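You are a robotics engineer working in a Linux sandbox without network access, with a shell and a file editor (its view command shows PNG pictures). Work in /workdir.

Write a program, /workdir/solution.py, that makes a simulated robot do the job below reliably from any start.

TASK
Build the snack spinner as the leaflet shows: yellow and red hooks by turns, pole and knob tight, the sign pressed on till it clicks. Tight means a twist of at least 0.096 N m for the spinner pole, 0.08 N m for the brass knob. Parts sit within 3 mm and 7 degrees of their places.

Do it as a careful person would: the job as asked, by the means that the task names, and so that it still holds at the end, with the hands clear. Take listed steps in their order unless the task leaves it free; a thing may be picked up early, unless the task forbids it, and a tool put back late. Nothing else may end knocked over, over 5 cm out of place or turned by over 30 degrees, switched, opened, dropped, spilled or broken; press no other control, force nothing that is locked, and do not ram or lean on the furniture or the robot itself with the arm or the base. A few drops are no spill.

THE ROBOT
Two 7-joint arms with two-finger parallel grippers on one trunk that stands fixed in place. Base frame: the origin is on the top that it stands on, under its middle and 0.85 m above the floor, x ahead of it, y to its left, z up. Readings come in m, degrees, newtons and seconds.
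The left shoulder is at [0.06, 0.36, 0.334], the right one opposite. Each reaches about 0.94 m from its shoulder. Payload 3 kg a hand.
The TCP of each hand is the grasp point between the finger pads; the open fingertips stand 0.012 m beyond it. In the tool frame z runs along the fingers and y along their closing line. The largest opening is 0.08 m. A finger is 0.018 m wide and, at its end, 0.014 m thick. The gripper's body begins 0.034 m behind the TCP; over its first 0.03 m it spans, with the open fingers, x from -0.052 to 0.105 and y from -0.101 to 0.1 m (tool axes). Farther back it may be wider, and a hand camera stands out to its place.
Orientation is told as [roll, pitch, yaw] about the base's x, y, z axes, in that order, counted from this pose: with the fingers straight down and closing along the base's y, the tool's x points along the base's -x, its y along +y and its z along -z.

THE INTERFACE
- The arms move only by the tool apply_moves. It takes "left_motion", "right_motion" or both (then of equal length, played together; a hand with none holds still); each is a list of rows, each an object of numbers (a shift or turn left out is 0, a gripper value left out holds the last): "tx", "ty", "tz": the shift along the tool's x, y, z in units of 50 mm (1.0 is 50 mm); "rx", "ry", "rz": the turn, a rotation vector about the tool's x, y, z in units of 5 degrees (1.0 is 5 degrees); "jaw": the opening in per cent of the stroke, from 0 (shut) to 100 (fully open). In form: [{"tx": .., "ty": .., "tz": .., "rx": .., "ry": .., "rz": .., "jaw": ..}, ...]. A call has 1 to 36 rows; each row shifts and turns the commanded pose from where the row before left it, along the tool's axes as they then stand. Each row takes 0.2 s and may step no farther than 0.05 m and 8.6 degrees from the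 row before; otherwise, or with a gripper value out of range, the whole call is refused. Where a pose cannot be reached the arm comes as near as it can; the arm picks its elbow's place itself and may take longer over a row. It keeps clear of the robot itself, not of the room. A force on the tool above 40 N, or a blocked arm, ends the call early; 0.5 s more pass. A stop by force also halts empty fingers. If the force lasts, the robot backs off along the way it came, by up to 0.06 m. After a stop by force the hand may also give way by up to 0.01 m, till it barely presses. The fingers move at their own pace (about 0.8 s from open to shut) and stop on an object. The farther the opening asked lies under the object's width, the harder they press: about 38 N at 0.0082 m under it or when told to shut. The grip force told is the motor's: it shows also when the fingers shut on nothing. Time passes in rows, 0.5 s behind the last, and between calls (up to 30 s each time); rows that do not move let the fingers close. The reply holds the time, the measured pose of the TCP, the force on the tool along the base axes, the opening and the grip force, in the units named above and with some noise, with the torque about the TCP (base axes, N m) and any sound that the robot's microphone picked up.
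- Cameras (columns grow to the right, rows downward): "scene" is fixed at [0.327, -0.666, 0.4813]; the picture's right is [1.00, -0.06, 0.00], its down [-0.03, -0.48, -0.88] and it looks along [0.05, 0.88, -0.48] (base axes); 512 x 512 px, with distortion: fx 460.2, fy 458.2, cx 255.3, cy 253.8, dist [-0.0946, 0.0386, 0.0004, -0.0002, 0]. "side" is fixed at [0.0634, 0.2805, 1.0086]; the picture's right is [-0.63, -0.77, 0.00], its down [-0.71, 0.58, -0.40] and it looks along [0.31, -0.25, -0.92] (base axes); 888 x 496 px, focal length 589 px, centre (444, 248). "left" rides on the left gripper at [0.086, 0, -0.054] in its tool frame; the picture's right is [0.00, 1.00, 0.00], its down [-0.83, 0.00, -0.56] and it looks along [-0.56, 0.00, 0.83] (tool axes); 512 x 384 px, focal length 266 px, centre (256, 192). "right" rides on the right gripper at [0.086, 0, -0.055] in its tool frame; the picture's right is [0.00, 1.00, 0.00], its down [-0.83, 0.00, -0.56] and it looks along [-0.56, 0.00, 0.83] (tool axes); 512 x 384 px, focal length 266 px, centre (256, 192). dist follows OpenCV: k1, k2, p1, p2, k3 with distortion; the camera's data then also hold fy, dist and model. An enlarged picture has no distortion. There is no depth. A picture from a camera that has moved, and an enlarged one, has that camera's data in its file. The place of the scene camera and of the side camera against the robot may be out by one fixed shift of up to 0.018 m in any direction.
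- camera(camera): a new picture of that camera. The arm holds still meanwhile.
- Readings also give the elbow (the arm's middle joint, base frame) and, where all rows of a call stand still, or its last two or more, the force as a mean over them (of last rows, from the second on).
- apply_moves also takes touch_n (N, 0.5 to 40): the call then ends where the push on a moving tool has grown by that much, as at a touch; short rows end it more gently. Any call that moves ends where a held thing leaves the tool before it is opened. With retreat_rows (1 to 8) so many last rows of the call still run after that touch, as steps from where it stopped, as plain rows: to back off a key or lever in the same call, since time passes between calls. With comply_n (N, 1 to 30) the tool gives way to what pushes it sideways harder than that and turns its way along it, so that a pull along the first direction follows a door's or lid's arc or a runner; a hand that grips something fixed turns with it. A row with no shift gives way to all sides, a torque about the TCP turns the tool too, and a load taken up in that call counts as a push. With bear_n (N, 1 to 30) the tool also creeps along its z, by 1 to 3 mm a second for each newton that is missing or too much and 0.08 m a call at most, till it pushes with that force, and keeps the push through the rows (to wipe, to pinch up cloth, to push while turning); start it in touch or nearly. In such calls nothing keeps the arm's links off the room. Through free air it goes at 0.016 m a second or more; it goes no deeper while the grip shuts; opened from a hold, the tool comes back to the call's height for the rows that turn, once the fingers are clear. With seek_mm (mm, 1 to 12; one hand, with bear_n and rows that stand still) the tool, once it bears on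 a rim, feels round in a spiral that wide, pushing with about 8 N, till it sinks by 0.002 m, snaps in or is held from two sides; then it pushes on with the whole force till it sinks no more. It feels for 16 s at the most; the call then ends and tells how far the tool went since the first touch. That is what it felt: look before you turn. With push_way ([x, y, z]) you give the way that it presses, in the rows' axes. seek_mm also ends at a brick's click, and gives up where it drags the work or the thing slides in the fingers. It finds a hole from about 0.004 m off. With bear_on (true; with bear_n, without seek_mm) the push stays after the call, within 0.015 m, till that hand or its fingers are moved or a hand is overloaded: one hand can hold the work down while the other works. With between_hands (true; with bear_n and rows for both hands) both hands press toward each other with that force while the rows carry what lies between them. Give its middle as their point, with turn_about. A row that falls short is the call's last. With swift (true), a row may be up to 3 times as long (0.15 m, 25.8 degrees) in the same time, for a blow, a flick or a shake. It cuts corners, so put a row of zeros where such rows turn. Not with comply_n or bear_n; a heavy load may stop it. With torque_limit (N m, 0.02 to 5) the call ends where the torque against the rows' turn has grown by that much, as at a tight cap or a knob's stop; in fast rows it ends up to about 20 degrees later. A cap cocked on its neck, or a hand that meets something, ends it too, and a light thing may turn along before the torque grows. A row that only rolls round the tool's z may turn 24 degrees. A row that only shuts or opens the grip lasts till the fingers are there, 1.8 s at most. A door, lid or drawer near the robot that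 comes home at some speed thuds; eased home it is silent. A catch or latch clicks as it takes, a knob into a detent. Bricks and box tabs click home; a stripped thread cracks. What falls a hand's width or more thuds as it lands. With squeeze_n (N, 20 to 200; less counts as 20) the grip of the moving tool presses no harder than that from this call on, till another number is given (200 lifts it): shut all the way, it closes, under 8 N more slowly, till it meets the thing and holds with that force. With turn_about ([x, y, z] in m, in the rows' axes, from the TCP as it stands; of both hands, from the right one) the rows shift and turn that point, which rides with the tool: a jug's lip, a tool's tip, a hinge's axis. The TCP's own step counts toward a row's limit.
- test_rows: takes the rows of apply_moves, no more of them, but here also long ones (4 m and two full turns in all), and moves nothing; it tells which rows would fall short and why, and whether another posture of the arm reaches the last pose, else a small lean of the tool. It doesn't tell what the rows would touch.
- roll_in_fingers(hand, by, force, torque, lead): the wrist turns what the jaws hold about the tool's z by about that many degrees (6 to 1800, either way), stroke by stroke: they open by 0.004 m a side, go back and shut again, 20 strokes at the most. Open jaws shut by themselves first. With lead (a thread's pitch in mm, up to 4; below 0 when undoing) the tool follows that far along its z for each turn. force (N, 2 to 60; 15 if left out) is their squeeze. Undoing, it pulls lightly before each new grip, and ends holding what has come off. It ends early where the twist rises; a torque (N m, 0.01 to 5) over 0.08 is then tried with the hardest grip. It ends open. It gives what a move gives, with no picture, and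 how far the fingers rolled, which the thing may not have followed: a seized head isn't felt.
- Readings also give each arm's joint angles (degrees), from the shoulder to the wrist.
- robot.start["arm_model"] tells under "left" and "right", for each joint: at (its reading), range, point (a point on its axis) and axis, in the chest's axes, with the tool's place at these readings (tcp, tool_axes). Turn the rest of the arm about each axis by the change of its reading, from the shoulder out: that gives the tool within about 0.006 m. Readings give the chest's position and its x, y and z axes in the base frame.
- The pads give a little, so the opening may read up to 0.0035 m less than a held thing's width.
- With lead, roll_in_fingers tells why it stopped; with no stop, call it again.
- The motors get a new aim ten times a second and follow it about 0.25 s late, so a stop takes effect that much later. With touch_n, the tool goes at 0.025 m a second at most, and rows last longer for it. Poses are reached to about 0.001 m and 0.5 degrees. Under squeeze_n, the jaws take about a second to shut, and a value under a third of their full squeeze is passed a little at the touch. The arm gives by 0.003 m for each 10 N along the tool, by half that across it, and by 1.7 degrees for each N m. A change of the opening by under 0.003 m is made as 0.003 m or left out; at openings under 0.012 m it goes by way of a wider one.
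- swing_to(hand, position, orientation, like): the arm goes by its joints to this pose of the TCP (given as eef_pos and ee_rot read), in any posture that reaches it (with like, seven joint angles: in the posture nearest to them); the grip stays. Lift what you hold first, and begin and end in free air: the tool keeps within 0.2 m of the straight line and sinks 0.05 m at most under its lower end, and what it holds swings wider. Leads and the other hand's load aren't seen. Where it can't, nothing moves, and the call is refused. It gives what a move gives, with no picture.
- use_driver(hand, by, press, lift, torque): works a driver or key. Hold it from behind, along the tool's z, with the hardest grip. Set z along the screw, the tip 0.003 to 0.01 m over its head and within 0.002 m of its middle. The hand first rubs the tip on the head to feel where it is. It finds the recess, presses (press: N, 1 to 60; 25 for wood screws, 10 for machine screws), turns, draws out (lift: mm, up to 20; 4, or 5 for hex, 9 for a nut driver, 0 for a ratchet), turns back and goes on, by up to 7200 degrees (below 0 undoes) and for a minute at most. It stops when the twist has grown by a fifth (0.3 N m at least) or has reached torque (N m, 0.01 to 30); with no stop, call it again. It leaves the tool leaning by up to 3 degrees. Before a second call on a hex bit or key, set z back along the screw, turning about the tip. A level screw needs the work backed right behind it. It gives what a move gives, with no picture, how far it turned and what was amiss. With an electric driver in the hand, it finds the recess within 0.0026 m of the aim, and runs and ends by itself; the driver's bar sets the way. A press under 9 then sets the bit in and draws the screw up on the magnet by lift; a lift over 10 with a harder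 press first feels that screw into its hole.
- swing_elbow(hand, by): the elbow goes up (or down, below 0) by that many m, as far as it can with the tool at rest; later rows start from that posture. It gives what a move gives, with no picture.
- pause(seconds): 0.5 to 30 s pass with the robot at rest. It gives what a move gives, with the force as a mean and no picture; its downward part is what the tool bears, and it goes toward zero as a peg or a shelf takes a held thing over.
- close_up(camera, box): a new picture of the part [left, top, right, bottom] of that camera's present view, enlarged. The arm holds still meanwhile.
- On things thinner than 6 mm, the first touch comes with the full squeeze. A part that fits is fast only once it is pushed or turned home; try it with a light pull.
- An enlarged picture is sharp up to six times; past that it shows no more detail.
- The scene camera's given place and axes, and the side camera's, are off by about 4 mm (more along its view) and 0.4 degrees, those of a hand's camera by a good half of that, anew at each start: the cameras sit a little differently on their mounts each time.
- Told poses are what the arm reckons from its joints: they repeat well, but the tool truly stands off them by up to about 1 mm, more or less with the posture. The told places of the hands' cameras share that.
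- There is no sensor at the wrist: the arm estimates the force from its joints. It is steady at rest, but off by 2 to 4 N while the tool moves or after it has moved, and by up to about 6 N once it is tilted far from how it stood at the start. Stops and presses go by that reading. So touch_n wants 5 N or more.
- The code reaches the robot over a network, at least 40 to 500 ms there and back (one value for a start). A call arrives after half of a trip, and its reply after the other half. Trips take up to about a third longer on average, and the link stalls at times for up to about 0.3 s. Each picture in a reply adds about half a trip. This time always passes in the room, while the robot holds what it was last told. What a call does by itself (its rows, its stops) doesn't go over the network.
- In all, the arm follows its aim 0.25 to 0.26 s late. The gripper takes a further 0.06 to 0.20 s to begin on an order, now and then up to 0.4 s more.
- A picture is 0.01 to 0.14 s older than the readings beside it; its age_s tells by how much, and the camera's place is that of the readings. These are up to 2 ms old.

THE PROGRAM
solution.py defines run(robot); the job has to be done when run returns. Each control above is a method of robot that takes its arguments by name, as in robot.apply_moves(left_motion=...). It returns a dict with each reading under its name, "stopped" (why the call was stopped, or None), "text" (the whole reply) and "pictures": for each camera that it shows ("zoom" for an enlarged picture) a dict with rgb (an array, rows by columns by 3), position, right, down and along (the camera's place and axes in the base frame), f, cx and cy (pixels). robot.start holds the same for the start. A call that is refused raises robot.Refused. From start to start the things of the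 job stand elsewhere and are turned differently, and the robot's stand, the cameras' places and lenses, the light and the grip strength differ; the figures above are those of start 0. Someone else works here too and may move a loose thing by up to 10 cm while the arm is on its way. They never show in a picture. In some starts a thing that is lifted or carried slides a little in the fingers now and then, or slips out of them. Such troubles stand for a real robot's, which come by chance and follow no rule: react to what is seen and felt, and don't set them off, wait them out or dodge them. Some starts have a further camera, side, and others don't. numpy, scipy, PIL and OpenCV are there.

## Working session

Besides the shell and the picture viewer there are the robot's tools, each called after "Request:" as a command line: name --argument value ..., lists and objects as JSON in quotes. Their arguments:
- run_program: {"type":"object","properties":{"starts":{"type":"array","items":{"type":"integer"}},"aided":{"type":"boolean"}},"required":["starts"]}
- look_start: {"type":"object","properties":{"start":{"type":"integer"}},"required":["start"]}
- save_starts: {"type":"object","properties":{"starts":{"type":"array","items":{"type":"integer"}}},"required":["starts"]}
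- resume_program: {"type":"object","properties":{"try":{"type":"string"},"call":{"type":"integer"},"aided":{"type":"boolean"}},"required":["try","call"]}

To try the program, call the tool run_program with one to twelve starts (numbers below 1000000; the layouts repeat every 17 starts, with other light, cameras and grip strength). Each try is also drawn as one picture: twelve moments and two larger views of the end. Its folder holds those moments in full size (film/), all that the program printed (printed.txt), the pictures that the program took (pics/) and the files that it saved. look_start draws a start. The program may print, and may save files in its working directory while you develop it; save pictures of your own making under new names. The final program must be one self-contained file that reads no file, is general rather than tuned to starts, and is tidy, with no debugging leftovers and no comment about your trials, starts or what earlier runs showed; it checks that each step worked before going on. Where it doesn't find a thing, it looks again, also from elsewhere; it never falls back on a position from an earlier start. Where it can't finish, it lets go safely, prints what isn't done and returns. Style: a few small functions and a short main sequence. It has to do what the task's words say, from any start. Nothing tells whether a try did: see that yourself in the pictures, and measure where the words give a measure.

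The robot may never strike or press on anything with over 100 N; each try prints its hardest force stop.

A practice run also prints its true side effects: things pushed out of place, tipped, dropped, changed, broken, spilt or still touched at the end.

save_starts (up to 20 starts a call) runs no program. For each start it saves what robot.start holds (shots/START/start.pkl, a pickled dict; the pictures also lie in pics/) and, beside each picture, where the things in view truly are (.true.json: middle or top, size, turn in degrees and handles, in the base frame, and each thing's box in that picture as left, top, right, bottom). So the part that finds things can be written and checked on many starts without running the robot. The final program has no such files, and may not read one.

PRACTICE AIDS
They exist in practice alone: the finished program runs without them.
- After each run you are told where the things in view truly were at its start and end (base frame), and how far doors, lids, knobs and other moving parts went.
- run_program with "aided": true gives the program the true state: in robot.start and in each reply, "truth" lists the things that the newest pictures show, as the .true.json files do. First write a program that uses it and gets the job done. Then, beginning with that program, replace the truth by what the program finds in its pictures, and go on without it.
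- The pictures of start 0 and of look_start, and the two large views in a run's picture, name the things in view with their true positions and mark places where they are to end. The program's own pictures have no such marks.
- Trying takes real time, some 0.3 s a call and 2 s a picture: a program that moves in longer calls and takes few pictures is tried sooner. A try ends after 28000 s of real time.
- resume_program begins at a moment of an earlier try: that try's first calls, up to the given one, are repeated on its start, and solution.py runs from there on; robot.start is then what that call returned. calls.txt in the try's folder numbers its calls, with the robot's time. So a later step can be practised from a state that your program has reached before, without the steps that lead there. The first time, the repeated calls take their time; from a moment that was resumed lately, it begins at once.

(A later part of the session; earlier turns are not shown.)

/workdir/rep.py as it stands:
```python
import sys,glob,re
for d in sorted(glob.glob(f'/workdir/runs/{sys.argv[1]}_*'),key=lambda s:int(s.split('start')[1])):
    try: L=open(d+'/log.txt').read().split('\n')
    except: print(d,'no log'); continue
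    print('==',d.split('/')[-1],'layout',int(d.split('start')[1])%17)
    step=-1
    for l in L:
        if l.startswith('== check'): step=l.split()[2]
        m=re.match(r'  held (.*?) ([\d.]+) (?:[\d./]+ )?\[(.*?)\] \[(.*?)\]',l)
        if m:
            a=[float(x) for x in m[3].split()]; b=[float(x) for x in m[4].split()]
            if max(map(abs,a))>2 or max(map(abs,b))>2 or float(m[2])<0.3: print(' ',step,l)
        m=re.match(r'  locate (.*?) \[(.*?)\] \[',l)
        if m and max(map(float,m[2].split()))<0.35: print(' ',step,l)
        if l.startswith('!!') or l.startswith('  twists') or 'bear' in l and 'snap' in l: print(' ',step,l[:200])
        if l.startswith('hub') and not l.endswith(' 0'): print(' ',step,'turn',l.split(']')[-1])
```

Request:
run_program --starts '[63,66,67,52,55]'

```text
start 63: the program ran to its end; ended at 1378 s after 1025 calls; force stops 0; side effects: none; picture: runs/059_start63/film.png
truly, at the start (base frame, m): spinner foot middle [0.37, 0.094, 0.018], turned -23.0 degrees; bearing ring middle [0.248, -0.051, 0.004], turned 32.0 degrees; spinner hub middle [0.348, -0.11, 0.021], turned 22.0 degrees; yellow hook middle [0.265, 0.36, 0.023], turned -95.0 degrees; yellow hook middle [0.305, 0.357, 0.023], turned -95.0 degrees; red hook middle [0.344, 0.354, 0.023], turned -95.0 degrees; red hook middle [0.384, 0.35, 0.023], turned -95.0 degrees; yellow hook middle [0.424, 0.347, 0.023], turned -95.0 degrees; red hook middle [0.464, 0.344, 0.023], turned -95.0 degrees; spinner pole middle [0.366, -0.222, 0.106], turned -98.0 degrees; brass knob middle [0.289, -0.207, 0.023], turned 50.0 degrees; snack sign middle [0.431, -0.185, 0.042], turned -98.0 degrees; spinner leaflet middle [0.63, 0.058, 0.133],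 turned -88.0 degrees; crown cap middle [0.49, -0.343, 0.273], turned -52.0 degrees; hook board middle [0.364, 0.348, 0.011], turned -95.0 degrees; crown cap middle [0.392, -0.351, 0.273], turned -76.0 degrees
truly, at the end (base frame, m): spinner foot middle [0.369, 0.094, 0.018], turned -23.0 degrees; bearing ring middle [0.369, 0.094, 0.176], turned 142.0 degrees; spinner hub middle [0.369, 0.094, 0.191], turned -111.0 degrees; yellow hook middle [0.395, 0.159, 0.202], turned 69.0 degrees; yellow hook middle [0.413, 0.039, 0.202], turned -51.0 degrees; red hook middle [0.439, 0.104, 0.202], turned 9.0 degrees; red hook middle [0.326, 0.149, 0.202], turned 129.0 degrees; yellow hook middle [0.3, 0.083, 0.202], turned -171.0 degrees; red hook middle [0.344, 0.029, 0.202], turned -111.0 degrees; spinner pole middle [0.369, 0.094, 0.118], turned -96.0 degrees; brass knob middle [0.369, 0.094, 0.224], turned -112.0 degrees; snack sign middle [0.369, 0.094, 0.266], turned -111.0 degrees; crown cap middle [0.392, -0.351, 0.273], turned -76.0 degrees; crown cap middle [0.49, -0.343, 0.273], turned -52.0 degrees; crown cap middle [0.513, -0.463, 0.273], turned -112.0 degrees
truly, parts that move: ring pull turns from 0 (shut) to 85 (open) degrees: -0 at the start, -0 to -0 on the way, -0 at the end; right curtain slides from 0 (shut) to 806 (open) mm: 644.6 at the start, 644.6 to 644.6 on the way, 644.6 at the end
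DONE

start 66: the program ran to its end; ended at 1416 s after 1008 calls; force stops 0; side effects: none; picture: runs/059_start66/film.png
truly, at the start (base frame, m): spinner foot middle [0.301, 0.13, 0.018], turned -178.0 degrees; bearing ring middle [0.464, -0.165, 0.01], turned -122.0 degrees; spinner hub middle [0.357, -0.055, 0.017], turned -41.0 degrees; yellow hook middle [0.258, 0.363, 0.023], turned -92.0 degrees; yellow hook middle [0.298, 0.361, 0.023], turned -92.0 degrees; red hook middle [0.338, 0.36, 0.023], turned -92.0 degrees; red hook middle [0.378, 0.359, 0.023], turned -92.0 degrees; yellow hook middle [0.418, 0.357, 0.023], turned -92.0 degrees; red hook middle [0.458, 0.356, 0.023], turned -92.0 degrees; spinner pole middle [0.361, -0.192, 0.106], turned -93.0 degrees; brass knob middle [0.163, -0.01, 0.013], turned -44.0 degrees; snack sign middle [0.424, -0.15, 0.042], turned -93.0 degrees; spinner leaflet middle [0.627, 0.13, 0.133], turned -86.0 degrees; right curtain middle [0.176, 0.723, 0.359], slid to 0.6446 (shut 0.0, open 0.806); hook board middle [0.358, 0.355, 0.011], turned -92.0 degrees; bean packet middle [0.18, 0.59, 0.06], turned -90.0 degrees
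truly, at the end (base frame, m): spinner foot middle [0.301, 0.13, 0.018], turned -178.0 degrees; bearing ring middle [0.301, 0.13, 0.176], turned -122.0 degrees; spinner hub middle [0.301, 0.13, 0.191], turned -158.0 degrees; yellow hook middle [0.311, 0.199, 0.202], turned 82.0 degrees; yellow hook middle [0.355, 0.086, 0.202], turned -38.0 degrees; red hook middle [0.291, 0.06, 0.202], turned -98.0 degrees; red hook middle [0.366, 0.156, 0.202], turned 22.0 degrees; yellow hook middle [0.235, 0.104, 0.202], turned -158.0 degrees; red hook middle [0.245, 0.173, 0.202], turned 142.0 degrees; spinner pole middle [0.301, 0.13, 0.118], turned 56.0 degrees; brass knob middle [0.301, 0.13, 0.224], turned 35.0 degrees; snack sign middle [0.301, 0.13, 0.266], turned -98.0 degrees; crown cap middle [0.392, -0.351, 0.273], turned -76.0 degrees; crown cap middle [0.49, -0.343, 0.273], turned -52.0 degrees; crown cap middle [0.513, -0.463, 0.273], turned -112.0 degrees
truly, parts that move: right curtain slides from 0 (shut) to 806 (open) mm: 644.6 at the start, 644.6 to 644.6 on the way, 644.6 at the end; ring pull turns from 0 (shut) to 85 (open) degrees: -0 at the start, -0 to -0 on the way, -0 at the end
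yellow hook: the left hand was stopped: stopped in row 1 (left hand): the arm was blocked (arm near the robot's body); the commanded pose is now the measured one
yellow hook: something is in the way at the yellow hook
DONE

start 67: the program ran to its end; ended at 1264 s after 979 calls; force stops 0; side effects: none; picture: runs/059_start67/film.png
truly, at the start (base frame, m): spinner foot middle [0.254, 0.105, 0.018], turned 8.0 degrees; bearing ring middle [0.223, -0.149, 0.014], turned 147.0 degrees; spinner hub middle [0.307, -0.098, 0.021], turned 14.0 degrees; yellow hook middle [0.245, 0.356, 0.023], turned -93.0 degrees; yellow hook middle [0.285, 0.354, 0.023], turned -93.0 degrees; red hook middle [0.325, 0.351, 0.023], turned -93.0 degrees; red hook middle [0.365, 0.349, 0.023], turned -93.0 degrees; yellow hook middle [0.405, 0.346, 0.023], turned -93.0 degrees; red hook middle [0.445, 0.344, 0.023], turned -93.0 degrees; spinner pole middle [0.362, -0.205, 0.106], turned -89.0 degrees; brass knob middle [0.287, -0.203, 0.023], turned -110.0 degrees; snack sign middle [0.421, -0.16, 0.042], turned -89.0 degrees; spinner leaflet middle [0.613, 0.071, 0.133], turned -83.0 degrees; hook board middle [0.345, 0.346, 0.011], turned -93.0 degrees; crown cap middle [0.49, -0.343, 0.273], turned -52.0 degrees; right curtain middle [0.176, 0.723, 0.359], slid to 0.6446 (shut 0.0, open 0.806)
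truly, at the end (base frame, m): spinner foot middle [0.254, 0.106, 0.018], turned 8.0 degrees; spinner hub middle [0.254, 0.105, 0.191], turned 116.0 degrees; yellow hook middle [0.223, 0.169, 0.202], turned 116.0 degrees; yellow hook middle [0.324, 0.1, 0.202], turned -4.0 degrees; red hook middle [0.294, 0.163, 0.202], turned 56.0 degrees; red hook middle [0.184, 0.111, 0.202], turned 176.0 degrees; yellow hook middle [0.214, 0.047, 0.202], turned -124.0 degrees; red hook middle [0.284, 0.042, 0.202], turned -64.0 degrees; spinner pole middle [0.254, 0.106, 0.118], turned -74.0 degrees; brass knob middle [0.254, 0.106, 0.224], turned 18.0 degrees; snack sign middle [0.254, 0.106, 0.266], turned -4.0 degrees; crown cap middle [0.392, -0.351, 0.273], turned -76.0 degrees; crown cap middle [0.421, -0.485, 0.273], turned -98.0 degrees; crown cap middle [0.49, -0.343, 0.273], turned -52.0 degrees; crown cap middle [0.513, -0.463, 0.273], turned -112.0 degrees
truly, parts that move: right curtain slides from 0 (shut) to 806 (open) mm: 644.6 at the start, 644.6 to 644.6 on the way, 644.6 at the end; ring pull turns from 0 (shut) to 85 (open) degrees: -0 at the start, -0 to -0 on the way, -0 at the end
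DONE

start 52: the program ran to its end; ended at 1632 s after 1047 calls; force stops 0; side effects: none; picture: runs/059_start52/film.png
truly, at the start (base frame, m): spinner foot middle [0.318, 0.19, 0.018], turned -133.0 degrees; bearing ring middle [0.436, -0.129, 0.004], turned 89.0 degrees; spinner hub middle [0.354, -0.007, 0.021], turned -93.0 degrees; yellow hook middle [0.242, 0.452, 0.023], turned -89.0 degrees; yellow hook middle [0.282, 0.452, 0.023], turned -89.0 degrees; red hook middle [0.322, 0.453, 0.023], turned -89.0 degrees; red hook middle [0.362, 0.453, 0.023], turned -89.0 degrees; yellow hook middle [0.402, 0.454, 0.023], turned -89.0 degrees; red hook middle [0.442, 0.454, 0.023], turned -89.0 degrees; spinner pole middle [0.381, -0.078, 0.106], turned -93.0 degrees; brass knob middle [0.292, -0.096, 0.023], turned -43.0 degrees; snack sign middle [0.443, -0.036, 0.042], turned -93.0 degrees; spinner leaflet middle [0.638, 0.128, 0.133], turned -90.0 degrees; hook board middle [0.342, 0.449, 0.011], turned -89.0 degrees; crown cap middle [0.49, -0.243, 0.273], turned -52.0 degrees; bean packet middle [0.18, 0.69, 0.06], turned -90.0 degrees
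truly, at the end (base frame, m): spinner foot middle [0.318, 0.19, 0.018], turned -133.0 degrees; bearing ring middle [0.318, 0.19, 0.176], turned -27.0 degrees; spinner hub middle [0.317, 0.189, 0.191], turned -9.0 degrees; yellow hook middle [0.292, 0.255, 0.202], turned 111.0 degrees; yellow hook middle [0.387, 0.178, 0.202], turned -9.0 degrees; red hook middle [0.362, 0.244, 0.202], turned 51.0 degrees; red hook middle [0.343, 0.124, 0.202], turned -69.0 degrees; yellow hook middle [0.273, 0.134, 0.202], turned -129.0 degrees; red hook middle [0.248, 0.2, 0.202], turned 171.0 degrees; spinner pole middle [0.318, 0.19, 0.118], turned -19.0 degrees; brass knob middle [0.318, 0.19, 0.224], turned -43.0 degrees; snack sign middle [0.318, 0.19, 0.266], turned -69.0 degrees; crown cap middle [0.421, -0.385, 0.273], turned -98.0 degrees; crown cap middle [0.392, -0.251, 0.273], turned -76.0 degrees; crown cap middle [0.513, -0.363, 0.273], turned -112.0 degrees; crown cap middle [0.49, -0.243, 0.273], turned -52.0 degrees
truly, parts that move: ring pull turns from 0 (shut) to 85 (open) degrees: -0 at the start, -0 to -0 on the way, -0 at the end
yellow hook: the left hand was stopped: stopped in row 1 (left hand): the arm was blocked (arm near the robot's body); the commanded pose is now the measured one
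red hook: the left arm was stopped on its way: stopped in row 16 (left hand): the arm was blocked (arm near the robot's body); the commanded pose is now the measured one
red hook: the left arm was stopped on its way: stopped in row 11 (left hand): the arm was blocked (arm near the robot's body); the commanded pose is now the measured one
red hook: the left arm was stopped on its way: stopped in row 16 (left hand): the arm was blocked (arm near the robot's body); the commanded pose is now the measured one
DONE

start 55: the program ran to its end; ended at 1467 s after 1082 calls; force stops 0; side effects: none; picture: runs/059_start55/film.png
truly, at the start (base frame, m): spinner foot middle [0.362, 0.116, 0.018], turned -107.0 degrees; bearing ring middle [0.221, -0.169, 0.014], turned -156.0 degrees; spinner hub middle [0.203, -0.088, 0.017], turned 90.0 degrees; yellow hook middle [0.256, 0.337, 0.023], turned -78.0 degrees; yellow hook middle [0.295, 0.345, 0.023], turned -78.0 degrees; red hook middle [0.334, 0.354, 0.023], turned -78.0 degrees; red hook middle [0.373, 0.362, 0.023], turned -78.0 degrees; yellow hook middle [0.413, 0.371, 0.023], turned -78.0 degrees; red hook middle [0.452, 0.379, 0.023], turned -78.0 degrees; spinner pole middle [0.375, -0.185, 0.106], turned -90.0 degrees; brass knob middle [0.289, -0.17, 0.023], turned 116.0 degrees; snack sign middle [0.435, -0.14, 0.042], turned -90.0 degrees; spinner leaflet middle [0.626, 0.098, 0.133], turned -90.0 degrees; right curtain middle [0.176, 0.723, 0.359], slid to 0.6446 (shut 0.0, open 0.806); bean packet middle [0.18, 0.59, 0.06], turned -90.0 degrees; hook board middle [0.355, 0.354, 0.011], turned -78.0 degrees
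truly, at the end (base frame, m): spinner foot middle [0.363, 0.116, 0.018], turned -107.0 degrees; bearing ring middle [0.363, 0.116, 0.176], turned -110.0 degrees; spinner hub middle [0.363, 0.116, 0.191], turned 106.0 degrees; yellow hook middle [0.411, 0.167, 0.202], turned 46.0 degrees; yellow hook middle [0.294, 0.132, 0.202], turned 166.0 degrees; red hook middle [0.431, 0.1, 0.202], turned -14.0 degrees; red hook middle [0.314, 0.066, 0.202], turned -134.0 degrees; yellow hook middle [0.382, 0.049, 0.202], turned -74.0 degrees; red hook middle [0.343, 0.184, 0.202], turned 106.0 degrees; spinner pole middle [0.363, 0.116, 0.118], turned -15.0 degrees; brass knob middle [0.363, 0.116, 0.224], turned -66.0 degrees; snack sign middle [0.363, 0.116, 0.266], turned 46.0 degrees; crown cap middle [0.392, -0.351, 0.273], turned -76.0 degrees; crown cap middle [0.421, -0.485, 0.273], turned -98.0 degrees; crown cap middle [0.49, -0.343, 0.273], turned -52.0 degrees; crown cap middle [0.513, -0.463, 0.273], turned -112.0 degrees
truly, parts that move: right curtain slides from 0 (shut) to 806 (open) mm: 644.6 at the start, 644.6 to 644.6 on the way, 644.6 at the end; ring pull turns from 0 (shut) to 85 (open) degrees: -0 at the start, -0 to -0 on the way, -0 at the end
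red hook: the red hook slipped out of the fingers
DONE
```

```bash
cd /workdir && ls && wc -l src/*.py && python3 rep.py 059 | head -120
```

```text
base.py
cal.py
cell0.py
ck5.pkl
dims.py
e1.py
e10.py
e2.py
e3.py
e4.py
e5.py
e6a.py
e6b.py
e6c.py
e7.py
e8.py
e9.py
err.pkl
fing.py
g.py
heldset.py
hfit.py
kin.py
last.sh
log.txt
logs.py
main.py
mk.sh
mont.py
off.py
old
pics
q1.py
q2.py
rep.py
res.py
runs
shots
solution.py
src
start0
surveys
sv.py
sv2.py
t.py
t2.py
tools_sum.py
top.py
x1.py
x2.py
x3.py
x4.py
   95 src/a_geom.py
  349 src/b_arm.py
  240 src/c_view.py
  192 src/d2_find.py
   60 src/d_parts.py
  435 src/e_job.py
   47 src/z_dbg.py
 1418 total
== 059_start52 layout 1
  0   twists [0.35 0.36 0.36 0.29] []
  3   locate spinner [0.28] [318.08 189.67   0.18] [ 1.45 -1.21 -0.72] [  0.    0.  -11.9]
  3   twists [0.25 0.19 0.2  0.1 ] []
  7 !! yellow hook: the left hand was stopped: stopped in row 1 (left hand): the arm was blocked (arm near the robot's body); the commanded pose is now the measured one
  11 turn  -3
  11 !! red hook: the left arm was stopped on its way: stopped in row 16 (left hand): the arm was blocked (arm near the robot's body); the commanded pose is now the measured one
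  11 !! red hook: the left arm was stopped on its way: stopped in row 11 (left hand): the arm was blocked (arm near the robot's body); the commanded pose is now the measured one
  11 !! red hook: the left arm was stopped on its way: stopped in row 16 (left hand): the arm was blocked (arm near the robot's body); the commanded pose is now the measured one
  12   bear 15 t=1614 [317.5 190.3 287.8] F [-1.2 -1.4 15.2] w 6.0 g 44.5 | None | heard: snap stops so far: 4
  13 !! DONE
== 059_start55 layout 4
  0   twists [0.28 0.29 0.25 0.24] []
  3   held brass knob 0.5 0.38/0.50 [ 1.24 -0.2  -0.65] [ 0.1  2.6 -0.1]
  3   twists [0.36 0.34 0.34 0.31] []
  11   locate red hook [0.32] [484.02 389.6   21.02] [3.34 0.43 0.02] [0.  0.  0.6]
  11 !! red hook: the red hook slipped out of the fingers
  11   held red hook 0.62 0.49/0.62 [ 2.23  0.56 -2.11] [-0.1  2.8  0.3]
  12   bear 15 t=1443 [363.9 117.1 287.5] F [-1.9 -4.4 14.3] w 5.9 g 39.3 | None | heard: snap
  13 !! DONE
== 059_start63 layout 12
  0   twists [0.22 0.18 0.05 0.22 0.2 ] []
  3   twists [0.07 0.06 0.17 0.15 0.09 0.05 0.13 0.11 0.17 0.2  0.18 0.23] []
  8 turn  -2
  11   held red hook 0.75 0.64/0.75 [-1.5  -0.07 -0.14] [ 0.1  2.1 -0.1]
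  12   bear 25 t=1359 [370.   95.  289.2] F [-3.1  1.7 26.9] w 6.0 g 36.1 | None | heard: snap
  13 !! DONE
== 059_start66 layout 15
  0   twists [0.24 0.2  0.24 0.22] []
  3   twists [0.33 0.29 0.31 0.29] []
  8 !! yellow hook: the left hand was stopped: stopped in row 1 (left hand): the arm was blocked (arm near the robot's body); the commanded pose is now the measured one
  8 !! yellow hook: something is in the way at the yellow hook
  11 turn  -4
  12   bear 20 t=1398 [300.8 130.2 287.3] F [-2.  -3.3 19.3] w 6.1 g 35.7 | None | heard: snap stops so far: 3
  13 !! DONE
== 059_start67 layout 16
  0   twists [0.56 0.26 0.19 0.24] []
  3   twists [0.44 0.38 0.28 0.25] []
  11 turn  -1
  11   held red hook 0.52 0.33/0.52 [-1.62 -0.17  3.37] [-0.  -1.4 -0.2]
  12   held sign 0.62 0.48/0.62 [-2.15  0.38  1.37] [-0.4 -0.2  0.2]
  12   bear 15 t=1248 [254.5 105.8 287.5] F [-3.4 -0.6 14.9] w 6.0 g 38.6 | None | heard: snap
  13 !! DONE
```

```bash
cd /workdir && cat src/a_geom.py src/b_arm.py
```

```text
import itertools
import re

import cv2
import numpy as np
from scipy.spatial.transform import Rotation

inv, norm = np.linalg.inv, np.linalg.norm
X, Y, Z = 0, 1, 2
MM = 0.001
RANDOM = np.random.default_rng(0)


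class Trouble(Exception):
    """A step did not work out."""


# ---------------------------------------------------------------- poses and solids

def shift(x=0.0, y=0.0, z=0.0):
    T = np.eye(4)
    T[:3, 3] = x, y, z
    return T


def turn(axis, degrees):
    """A turn about a coordinate axis; an array of angles gives a stack of poses."""
    a = np.radians(degrees)
    i, j = (axis + 1) % 3, (axis + 2) % 3
    T = np.zeros(np.shape(a) + (4, 4)) + np.eye(4)
    T[..., i, i] = T[..., j, j] = np.cos(a)
    T[..., j, i], T[..., i, j] = np.sin(a), -np.sin(a)
    return T


def pose(position, rotvec=(0, 0, 0)):
    T = shift(*position)
    T[:3, :3] = Rotation.from_rotvec(rotvec).as_matrix()
    return T


def rotvec_of(T):
    return Rotation.from_matrix(T[:3, :3]).as_rotvec()


def carry(T, points):
    """Points moved by a pose, or by each of a stack of poses."""
    return np.asarray(points) @ np.swapaxes(T[..., :3, :3], -1, -2) + T[..., None, :3, 3]


def unit(v):
    return v / (norm(v, axis=-1, keepdims=True) + 1e-12)


def heading(v):
    return np.degrees(np.arctan2(v[1], v[0]))


def angle_between(a, b):
    return np.degrees(np.arccos(np.clip(unit(a) @ unit(b), -1, 1)))


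def box(xs, ys, zs, at=np.eye(4)):
    low, high = np.array([xs, ys, zs], float).T
    return at @ shift(*(low + high) / 2), (high - low) / 2, False


def bar(xs, ys, zs, at=np.eye(4)):
    """A box given in millimetres."""
    return box(*np.array([xs, ys, zs]) * MM, at)


def rod(radius, z0, z1, at=np.eye(4)):
    """A cylinder along z, given in millimetres."""
    return at @ shift(z=(z0 + z1) / 2 * MM), np.array([radius, radius, (z1 - z0) / 2]) * MM, True


def placed(T, solids):
    return [(T @ at, half, is_round) for at, half, is_round in solids]


def gaps_to(balls, solids):
    """The gap between a set of balls (x, y, z, radius) and each of the solids."""
    at, half, is_round = map(np.array, zip(*solids))
    back = inv(at)[:, :3].astype(np.float32)
    centres = balls[..., :3].astype(np.float32)
    x, y, z = (abs(centres @ back[:, k, :3].T + back[:, k, 3]) for k in (X, Y, Z))
    sides = [p - h for p, h in zip((np.where(is_round, np.hypot(x, y), x), y, z), half.T.astype(np.float32))]
    sides[Y] = np.where(is_round, sides[X], sides[Y])
    x, y, z = (np.maximum(side, 0) for side in sides)
    outside = np.sqrt(x * x + y * y * ~is_round + z * z)
    return (outside + np.minimum(np.maximum.reduce(sides), 0) - balls[..., 3:]).min(-2)


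DOWN = turn(Y, 180)  # the tool with its fingers straight down


# ---------------------------------------------------------------- the arms

UPPER_ARM, FOREARM, WRIST = np.array([[0.0825, 0, 0.316], [-0.0825, 0, 0.384], [-0.088, 0, 0.207]])
CAMERA = shift(0.086, 0, -0.0545) @ turn(Y, -34.15) @ turn(Z, 90)  # x right, y down, z ahead

# Balls (x, y, z, radius) that wrap each link, with some room to spare.
COLUMN_BALLS = [(0, 0, z, 0.094) for z in np.linspace(-0.33, -0.05, 8)] + [(0, 0.06, 0, 0.08), (0, -0.06, 0, 0.08)]
UPPER_BALLS = [(0, 0, 0.08, 0.08), (0, 0, 0.16, 0.075), (0.03, 0, 0.24, 0.075),
               (0.0825, 0.05, 0.316, 0.075), (0.0825, -0.05, 0.316, 0.075)]
FORE_BALLS = [(-0.07, 0, 0.07, 0.075), (-0.0825, 0, 0.14, 0.075), (-0.0825, 0, 0.22, 0.085), (-0.0825, 0, 0.3, 0.085)]
WRIST_BALLS = [(0, 0.04, 0, 0.065), (0, -0.04, 0, 0.065), (-0.088, 0, -0.03, 0.06)]
HAND_BALLS = ([(0, y, z, 0.026) for y in np.linspace(-0.082, 0.082, 9) for z in (-0.055, -0.083)]
              + [(-0.039, 0, z, 0.022) for z in (-0.06, -0.08)] + [(0.09, 0, -0.071, 0.026), (0.055, 0, -0.085, 0.015)]
              + [(0, 0, z, 0.052) for z in (-0.14, -0.18, -0.22)] + [(0.05, 0.05, -0.125, 0.03), (0.05, -0.05, -0.125, 0.03)])

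FINGER_EDGES = [((8.79, 8.79), (9.47, 9.47), (-5, 8)), ((-7, 7), (8.35, 8.35), (-5.6, -5.6)), ((8.79, 8.79), (14.35, 14.35), (-5, 8)),
                ((8.79, 8.79), (3, 7), (-5.6, -5.6)), ((-8.79, -8.79), (1.5, 6), (-5.6, -5.6))]  # in mm from the middle of a pad
PARKED = np.array([0, -60, 0, 125, 0, 85, -45.0])
LOW_THINGS = box((0, 1), (-1, 1), (0, 0.035))  # whatever may lie on the table


def finger_balls(opening):
    tips = [(x, s * (opening / 2 + y), 0.009, 0.003) for s in (-1, 1) for x in (-0.006, 0.006) for y in (0.003, 0.011)]
    return tips + [(0, s * (opening / 2 + y), z, r) for s in (-1, 1) for y, z, r in ((0.007, 0, 0.01), (0.016, -0.02, 0.014))]


def hand_solids(opening):
    """The fingers and the palm, as far as they may hide things from a camera."""
    solids = [box((-0.021, 0.021), (-0.102, 0.102), (-0.1, -0.034))]
    for side in turn(Z, [0, 180]) @ shift(y=opening / 2):
        solids += [box((-0.0095, 0.0095), (0, 0.0145), (-0.007, 0.0125), side),
                   box((-0.011, 0.011), (0.006, 0.027), (-0.035, -0.006), side)]
    return solids


def balls_around(solids):
    """Balls strung along the longest side of each solid."""
    balls = []
    for at, half, _ in solids:
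        long, radius = half.argmax(), np.sort(half)[1]
        reach = half[long] - radius
        for s in np.linspace(-reach, reach, int(2 * reach / 0.02) + 2):
            balls.append((*(at[:3, 3] + s * at[:3, long]), radius))
    return balls


def moved_balls(T, balls):
    balls = np.asarray(balls, float)
    centres = carry(T, balls[:, :3])
    return np.concatenate([centres, np.broadcast_to(balls[:, 3:], centres.shape[:-1] + (1,))], -1)


def ball_gap(a, b):
    """Least gap between two sets of balls, for each posture."""
    squares = (a[..., :, None, :3] ** 2).sum(-1) + (b[..., None, :, :3] ** 2).sum(-1) - 2 * a[..., :3] @ np.swapaxes(b[..., :3], -1, -2)
    return (np.sqrt(abs(squares)) - a[..., :, None, 3] - b[..., None, :, 3]).min((-1, -2))


def crowding(gaps, wanted):
    """A cost for gaps that are narrower than wanted; it is prohibitive where there is no gap."""
    return (np.maximum(0, 1 - gaps / wanted) ** 2).sum(-1) + 99 * (gaps.min(-1) <= 0)


class Arm:
    """One arm: its readings, kinematics, path planning and camera."""

    def __init__(self, cell, name):
        model = cell.readings["arm_model"][name]
        self.cell, self.robot, self.name = cell, cell.robot, name
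        self.base = shift(*np.add(model["point"][0], cell.readings["chest position"]))
        self.sign = np.sign(model["axis"][0][2])
        self.low, self.high = np.array(model["range"], float).T
        self.first_picture, self.camera_error = cell.readings["pictures"][name], np.eye(4)
        self.held, self.grip, self.source = None, None, None  # the part carried, its pose in the tool frame and where it was taken

    def read(self, key):
        return np.array(self.cell.readings[f"{self.name}_{key}"], float)

    @property
    def joints(self):
        return self.read("joint angles")

    @property
    def tool(self):
        roll, pitch, yaw = self.read("ee_rot")
        return shift(*self.read("eef_pos")) @ turn(Z, yaw) @ turn(Y, pitch) @ turn(X, roll) @ DOWN

    @property
    def push(self):
        """The upward force on the tool."""
        return self.read("ft_force")[Z]

    @property
    def load(self):
        return placed(self.grip, self.held.shape.solids) if self.held else []

    @property
    def other(self):
        return next(arm for arm in self.cell.arms if arm is not self)

    def links(self, q):
        """Poses of the upper arm, the forearm, the wrist and the tool."""
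        a, b, c, d, e, f, g = np.moveaxis(q, -1, 0)
        upper = self.base @ turn(Z, self.sign * a) @ turn(Y, b) @ turn(Z, self.sign * c)
        fore = upper @ shift(*UPPER_ARM) @ turn(Y, d)
        wrist = fore @ shift(*FOREARM) @ turn(Z, self.sign * e) @ turn(Y, f)
        return upper, fore, wrist, wrist @ shift(*WRIST) @ turn(Z, self.sign * g)

    def postures(self, tool, step=8.0):
        """All postures that put the tool there, one for every few degrees of the last joint."""
        q7 = np.tile(np.arange(self.low[6], self.high[6], step), 2)
        wrist = inv(self.base) @ tool @ turn(Z, -self.sign * q7) @ shift(*-WRIST)
        span, a, b = wrist[:, :3, 3], norm(UPPER_ARM), norm(FOREARM)
        with np.errstate(invalid="ignore"):
            q4 = np.degrees(np.arccos(((span ** 2).sum(1) - a * a - b * b) / (2 * a * b))) + angle_between(UPPER_ARM, FOREARM)
            in_fore = turn(Y, -q4)[:, :3, :3] @ UPPER_ARM + FOREARM
            in_wrist = np.einsum("nij,ni->nj", wrist[:, :3, :3], span)
            q5 = np.degrees(np.arcsin(-in_wrist[:, 1] / in_fore[:, 0]))
        q5[len(q5) // 2:] = 180 - q5[len(q5) // 2:]
        q6 = np.degrees(np.arctan2(in_fore[:, 0] * np.cos(np.radians(q5)), in_fore[:, 2]) - np.arctan2(in_wrist[:, 0], in_wrist[:, 2]))
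        upper = wrist @ turn(Y, -q6) @ turn(Z, -q5) @ turn(Y, -q4)
        q1, q3 = np.degrees([np.arctan2(upper[:, 1, 2], upper[:, 0, 2]), np.arctan2(upper[:, 2, 1], -upper[:, 2, 0])])
        q2 = np.degrees(np.arccos(np.clip(upper[:, 2, 2], -1, 1)))
        q = np.c_[self.sign * q1, q2, self.sign * q3, q4, self.sign * q5, q6, q7]
        q = np.r_[q, q * [1, -1, 1, 1, 1, 1, 1] + [180, 0, 180, 0, 0, 0, 0]]
        middle = (self.low + self.high) / 2
        q = (q - middle + 180) % 360 - 180 + middle
        return q[self.slack(q) > 4]

    def slack(self, q):
        """Degrees left to the nearest joint limit."""
        return np.minimum(q - self.low, self.high - q).min(-1)

    def balls(self, q, fingers):
        upper, fore, wrist, tool = self.links(q)
        column = self.base @ turn(Z, self.sign * q[..., 0])
        return [moved_balls(T, b) for T, b in ((column, COLUMN_BALLS), (upper, UPPER_BALLS), (fore, FORE_BALLS),
                                               (wrist, WRIST_BALLS), (tool, HAND_BALLS + fingers))]

    def fingers(self):
        """Balls that wrap the fingers and what they carry."""
        return finger_balls(self.read("width")) + balls_around(self.load)

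    def clearance(self, q, fingers, solids, alone=False):
        """How far these postures keep from each solid, from the arm itself and from the other arm."""
        column, upper, fore, wrist, hand = self.balls(q, fingers)
        moving = np.concatenate([upper, fore, wrist, hand], -2)
        other = self.other.balls(self.other.joints, self.other.fingers())
        gaps = [ball_gap(hand, np.concatenate([column, upper], -2)) - 0.01, ball_gap(wrist, column) + 0.01,
                ball_gap(hand, fore[..., :3, :]) + 0.02, ball_gap(moving, other[0] if alone else np.concatenate(other)) - 0.01]
        return np.concatenate([gaps_to(moving, solids), np.stack(gaps, -1)], -1)

    def ease(self, q):
        """A cost that is low for an open posture with the elbow up."""
        elbow = self.links(q)[1][..., :3, 3]
        return (3 * (0.66 - elbow[..., 2]) + 0.6 * np.maximum(0, 1 - self.slack(q) / 20) + (q[..., 4] / 120) ** 2
                + (q[..., 2] / 150) ** 2 + (q[..., 0] / 200) ** 2 + ((q[..., 6] - (self.low[6] + self.high[6]) / 2) / 300) ** 2)

    def choose(self, ways, costs=None, fingers=None, solids=None, alone=False, enough=3):
        """The ways that the arm can follow, best first, each as (cost, index, first posture).

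        A way is a list of tool poses with short straight moves between them.
        """
        fingers, solids = fingers or self.fingers(), solids or self.cell.obstacles()
        costs = np.zeros(len(ways)) if costs is None else np.array(costs, float)
        hand_costs = np.zeros(len(ways))
        for i, way in enumerate(ways):
            steps = np.array([way[0]] + [T for a, b in itertools.pairwise(way) for T in list(between(a, b, 3))[1:]])
            hand_gaps = gaps_to(moved_balls(steps, HAND_BALLS), solids).min(0)
            finger_gaps = gaps_to(moved_balls(steps, fingers), solids).min(0)
            hand_costs[i] = crowding(hand_gaps - 0.003, 0.03) + crowding(finger_gaps, 0.008)
        costs, found = costs + hand_costs, []
        for i in np.argsort(costs, kind="stable"):
            if costs[i] > 50 or (len(found) >= enough and costs[i] + 1 > sorted(found)[enough - 1][0]):
                break
            q = self.postures(ways[i][0])
            first = q = q[np.argsort(self.ease(q))[:14]]
            cost = np.zeros(len(q))
            for k, tool in enumerate(ways[i] if len(q) else ()):
                if k:
                    ahead = np.r_[self.postures(tool), [q[0] + 360]]
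                    apart = abs(ahead[None] - q[:, None]).max(-1)
                    q, cost = ahead[apart.argmin(1)], cost + 99 * (apart.min(1) > 40)
                gaps = self.clearance(q, [], solids, alone)
                cost = np.maximum(cost, self.ease(q) + crowding(gaps, 0.03))
            cost += costs[i] + norm(first - self.joints, axis=1) / 600
            if len(cost) and cost.min() < 50:
                found.append((cost.min(), i, first[cost.argmin()]))
        return sorted(found, key=lambda f: f[0])

    def route(self, goal):
        """Postures that lead to the goal through free air: two random trees, joined and shortened."""
        fingers, solids = self.fingers(), self.cell.obstacles() + [LOW_THINGS]
        ends = np.array([self.joints, goal])
        end_gaps = self.clearance(ends, fingers, solids)

        def free(a, b):
            q = np.linspace(a, b, int(abs(b - a).max() / 2.5) + 2)
            near_ends = end_gaps - 0.002 + 0.0004 * norm(q[:, None] - ends, axis=-1)[..., None]
            return (self.clearance(q, fingers, solids) > np.minimum(margin, near_ends.min(1))).all()

        trees, margin = [[[ends[0]]], [[goal]]], 0.025
        path = list(ends) if free(*ends) else None
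        for k in range(1200):
            if path:
                break
            margin = max(0.01, 0.025 - k / 20000)
            mine, theirs = trees[k % 2], trees[1 - k % 2]
            aim = ends[0] + RANDOM.random() * (goal - ends[0]) + RANDOM.normal(0, 15 + k / 20, 7)
            aim = np.clip(aim, self.low + 6, self.high - 6)
            branch = min(mine, key=lambda b: norm(b[-1] - aim))
            aim = branch[-1] + (aim - branch[-1]) * min(1, RANDOM.uniform(10, 60) / norm(aim - branch[-1]))
            if free(branch[-1], aim):
                mine.append(branch + [aim])
                meet = min(theirs, key=lambda b: norm(b[-1] - aim))
                if free(aim, meet[-1]):
                    path = (mine[-1] + meet[::-1])[::-1 if k % 2 else 1]
        if not path:
            return None
        short = [0]
        while short[-1] < len(path) - 1:
            short.append(next(j for j in range(len(path) - 1, short[-1], -1) if j == short[-1] + 1 or free(path[short[-1]], path[j])))
        return [q for a, b in itertools.pairwise(short)
                for q in np.linspace(path[a], path[b], int(abs(path[b] - path[a])[:6].max() / 50) + 2)[1:]]

    def call(self, control, **arguments):
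        self.cell.readings.update(getattr(self.robot, control)(**arguments))
        self.cell.sounds += re.findall(r"heard: *(\w+)", self.cell.readings["text"])
        if self.held and self.read("width") < 0.003:
            lost, self.held = self.held, None
            raise Trouble(f"the {lost.name} slipped out of the fingers")
        return self.cell.readings["stopped"]

    def swing(self, goal):
        """Go to a posture through free air; tell whether the arm got there."""
        for _ in range(3):
            path = self.route(goal)
            if path is None:
                return False
            if all(self.hop(q) for q in path):
                return True
        return False

    def hop(self, q):
        """Go to a nearby posture by the joints or, where the robot declines that, by rows."""
        T = self.links(q)[3]
        angles = Rotation.from_matrix((T @ DOWN)[:3, :3]).as_euler("xyz", degrees=True)
        try:
            stopped = self.call("swing_to", hand=self.name, position=T[:3, 3].tolist(), orientation=angles.tolist(), like=q.tolist())
        except self.robot.Refused:
            if abs(q - self.joints).max() > 25:
                return self.hop((q + self.joints) / 2) and self.hop(q)
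            stopped = self.follow(self.links(np.linspace(self.joints, q, 17)[1:])[3])
        if stopped:
            raise Trouble(f"the {self.name} arm was stopped on its way: {stopped}")
        return abs(self.joints - q).max() < 20 and norm((self.tool - T)[:3, 3]) < 0.01

    def go(self, ways, costs=None, **limits):
        """Swing to the start of the best of these ways and tell which it was."""
        for _, i, q in self.choose(ways, costs, **limits)[:4]:
            if self.swing(q):
                return i
        raise Trouble(f"the {self.name} arm finds no way to where it is needed")

    def rows(self, rows, **options):
        return self.call("apply_moves", **{f"{self.name}_motion": rows}, **options)

    def follow(self, poses, **options):
        """Go through these poses, a row for each; tell why the move stopped early, if it did."""
        steps = [inv(a) @ b for a, b in itertools.pairwise([self.tool, *poses])]
        rows = [np.r_[T[:3, 3] / 0.05, np.degrees(rotvec_of(T)) / 5].tolist() for T in steps]
        return self.rows([dict(zip(("tx", "ty", "tz", "rx", "ry", "rz"), row)) for row in rows], **options)

    def move(self, tool, step=0.03, **options):
        """Go straight to a pose, by rows of at most that step."""
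        change = inv(self.tool) @ tool
        count = min(36, int(max(norm(change[:3, 3]) / step, norm(rotvec_of(change)) / 0.12)) + 1)
        return self.follow(list(between(self.tool, tool, count))[1:], **options)

    def settle(self, tool):
        """Go to a pose in free air and take out what the arm falls short by."""
        for _ in range(4):
            error = inv(self.tool) @ tool
            if norm(error[:3, 3]) < 0.0004 and norm(rotvec_of(error)) < 0.005:
                break
            if self.move(tool):
                raise Trouble(f"the {self.name} hand was stopped: {self.cell.readings['stopped']}")

    def feel(self, tool, force=6):
        """Go slowly to a pose, but stop at a touch; tell how far the tool is short of it."""
        for _ in range(4):
            before = self.tool
            if not self.move(tool, 0.003, touch_n=force) or norm((self.tool - before)[:3, 3]) < 0.0015:
                break
        return norm((tool - self.tool)[:3, 3])

    def roll(self, degrees, lead=0.0, **options):
        """Turn about the tool's z, following a thread of that lead."""
        count = int(abs(degrees) / 40) + 6
        if self.rows([{"rz": degrees / count / 5, "tz": degrees / count / 360 * lead / 0.05}] * count, **options):
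            raise Trouble(f"the {self.name} hand was stopped: {self.cell.readings['stopped']}")

    def view_from(self, tool):
        """What the hand's camera would take in with the tool at that pose."""
        screens = placed(tool, hand_solids(self.read("width")) + self.load)
        return View(self.first_picture, tool @ CAMERA @ self.camera_error, screens)

    def picture(self, point=None, radius=None, with_load=True):
        """A picture from the hand's camera; with a point, enlarged so that it just shows that radius round it."""
        if point is None:
            reply = self.robot.camera(camera=self.name)
        else:
            whole = self.view_from(self.tool)
            half = whole.size / 2 * np.clip(whole.f * radius / carry(inv(whole.eye), [point])[0, Z] / (whole.size[1] / 2), 1 / 6, 1)
            corner = np.clip(whole.project(point) - half, 0, whole.size - 2 * half).astype(int)
            reply = self.robot.close_up(camera=self.name, box=[int(v) for v in (*corner, *(corner + 2 * half))])
        picture = next(iter(reply["pictures"].values()))
        screens = [s for arm in self.cell.arms for s in placed(arm.tool, hand_solids(arm.read("width")) + arm.load * with_load)]
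        return View(picture, told_eye(picture) @ self.camera_error, screens)

    def calibrate(self):
        """Find how the camera sits on its mount, from the edges of the open fingers."""
        edges = Shape([], [bar(xs, np.sort(side * np.add(ys, 40)), zs) for xs, ys, zs in FINGER_EDGES for side in (-1, 1)])
        self.camera_error, tool = np.eye(4), self.tool
        views = [self.picture(point, 0.018) for point in carry(tool, [(0.005, 0.047, 0), (0.005, -0.047, 0)])]
        for view in views:
            view.screens = []
        poses = tool @ CAMERA @ grid((0.007, 0.007, 0.01), (0.001, 0.001, 0.002)) @ inv(CAMERA)
        starts = likeliest(poses, support(edges, tool, views, poses, 4), 6, [edges.low, edges.high], 0.001)
        T, quality = max((fit(edges, T, views, (0.004, 0.004, 0.004, 0.2, 0.2, 0.2), prior=tool) for T in starts), key=lambda found: found[1])
        self.camera_error = inv(views[0].eye) @ tool @ inv(T) @ views[0].eye
        debug("cal", self.name, quality, self.camera_error[:3, 3] * 1000, np.degrees(rotvec_of(self.camera_error)))
        return quality > 0.5

    def park(self):
        if abs(self.joints - PARKED).max() > 10:
            self.swing(PARKED)

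    def jaws(self, opening, squeeze=200):
        self.rows([{"jaw": float(np.clip(opening / 0.08 * 100, 0, 100))}], squeeze_n=squeeze)
        return float(self.read("width"))


def between(a, b, count):
    """Evenly spaced poses from a to b, both included."""
    change = inv(a) @ b
    return (a @ pose(change[:3, 3] * s, rotvec_of(change) * s) for s in np.linspace(0, 1, count + 1))
```

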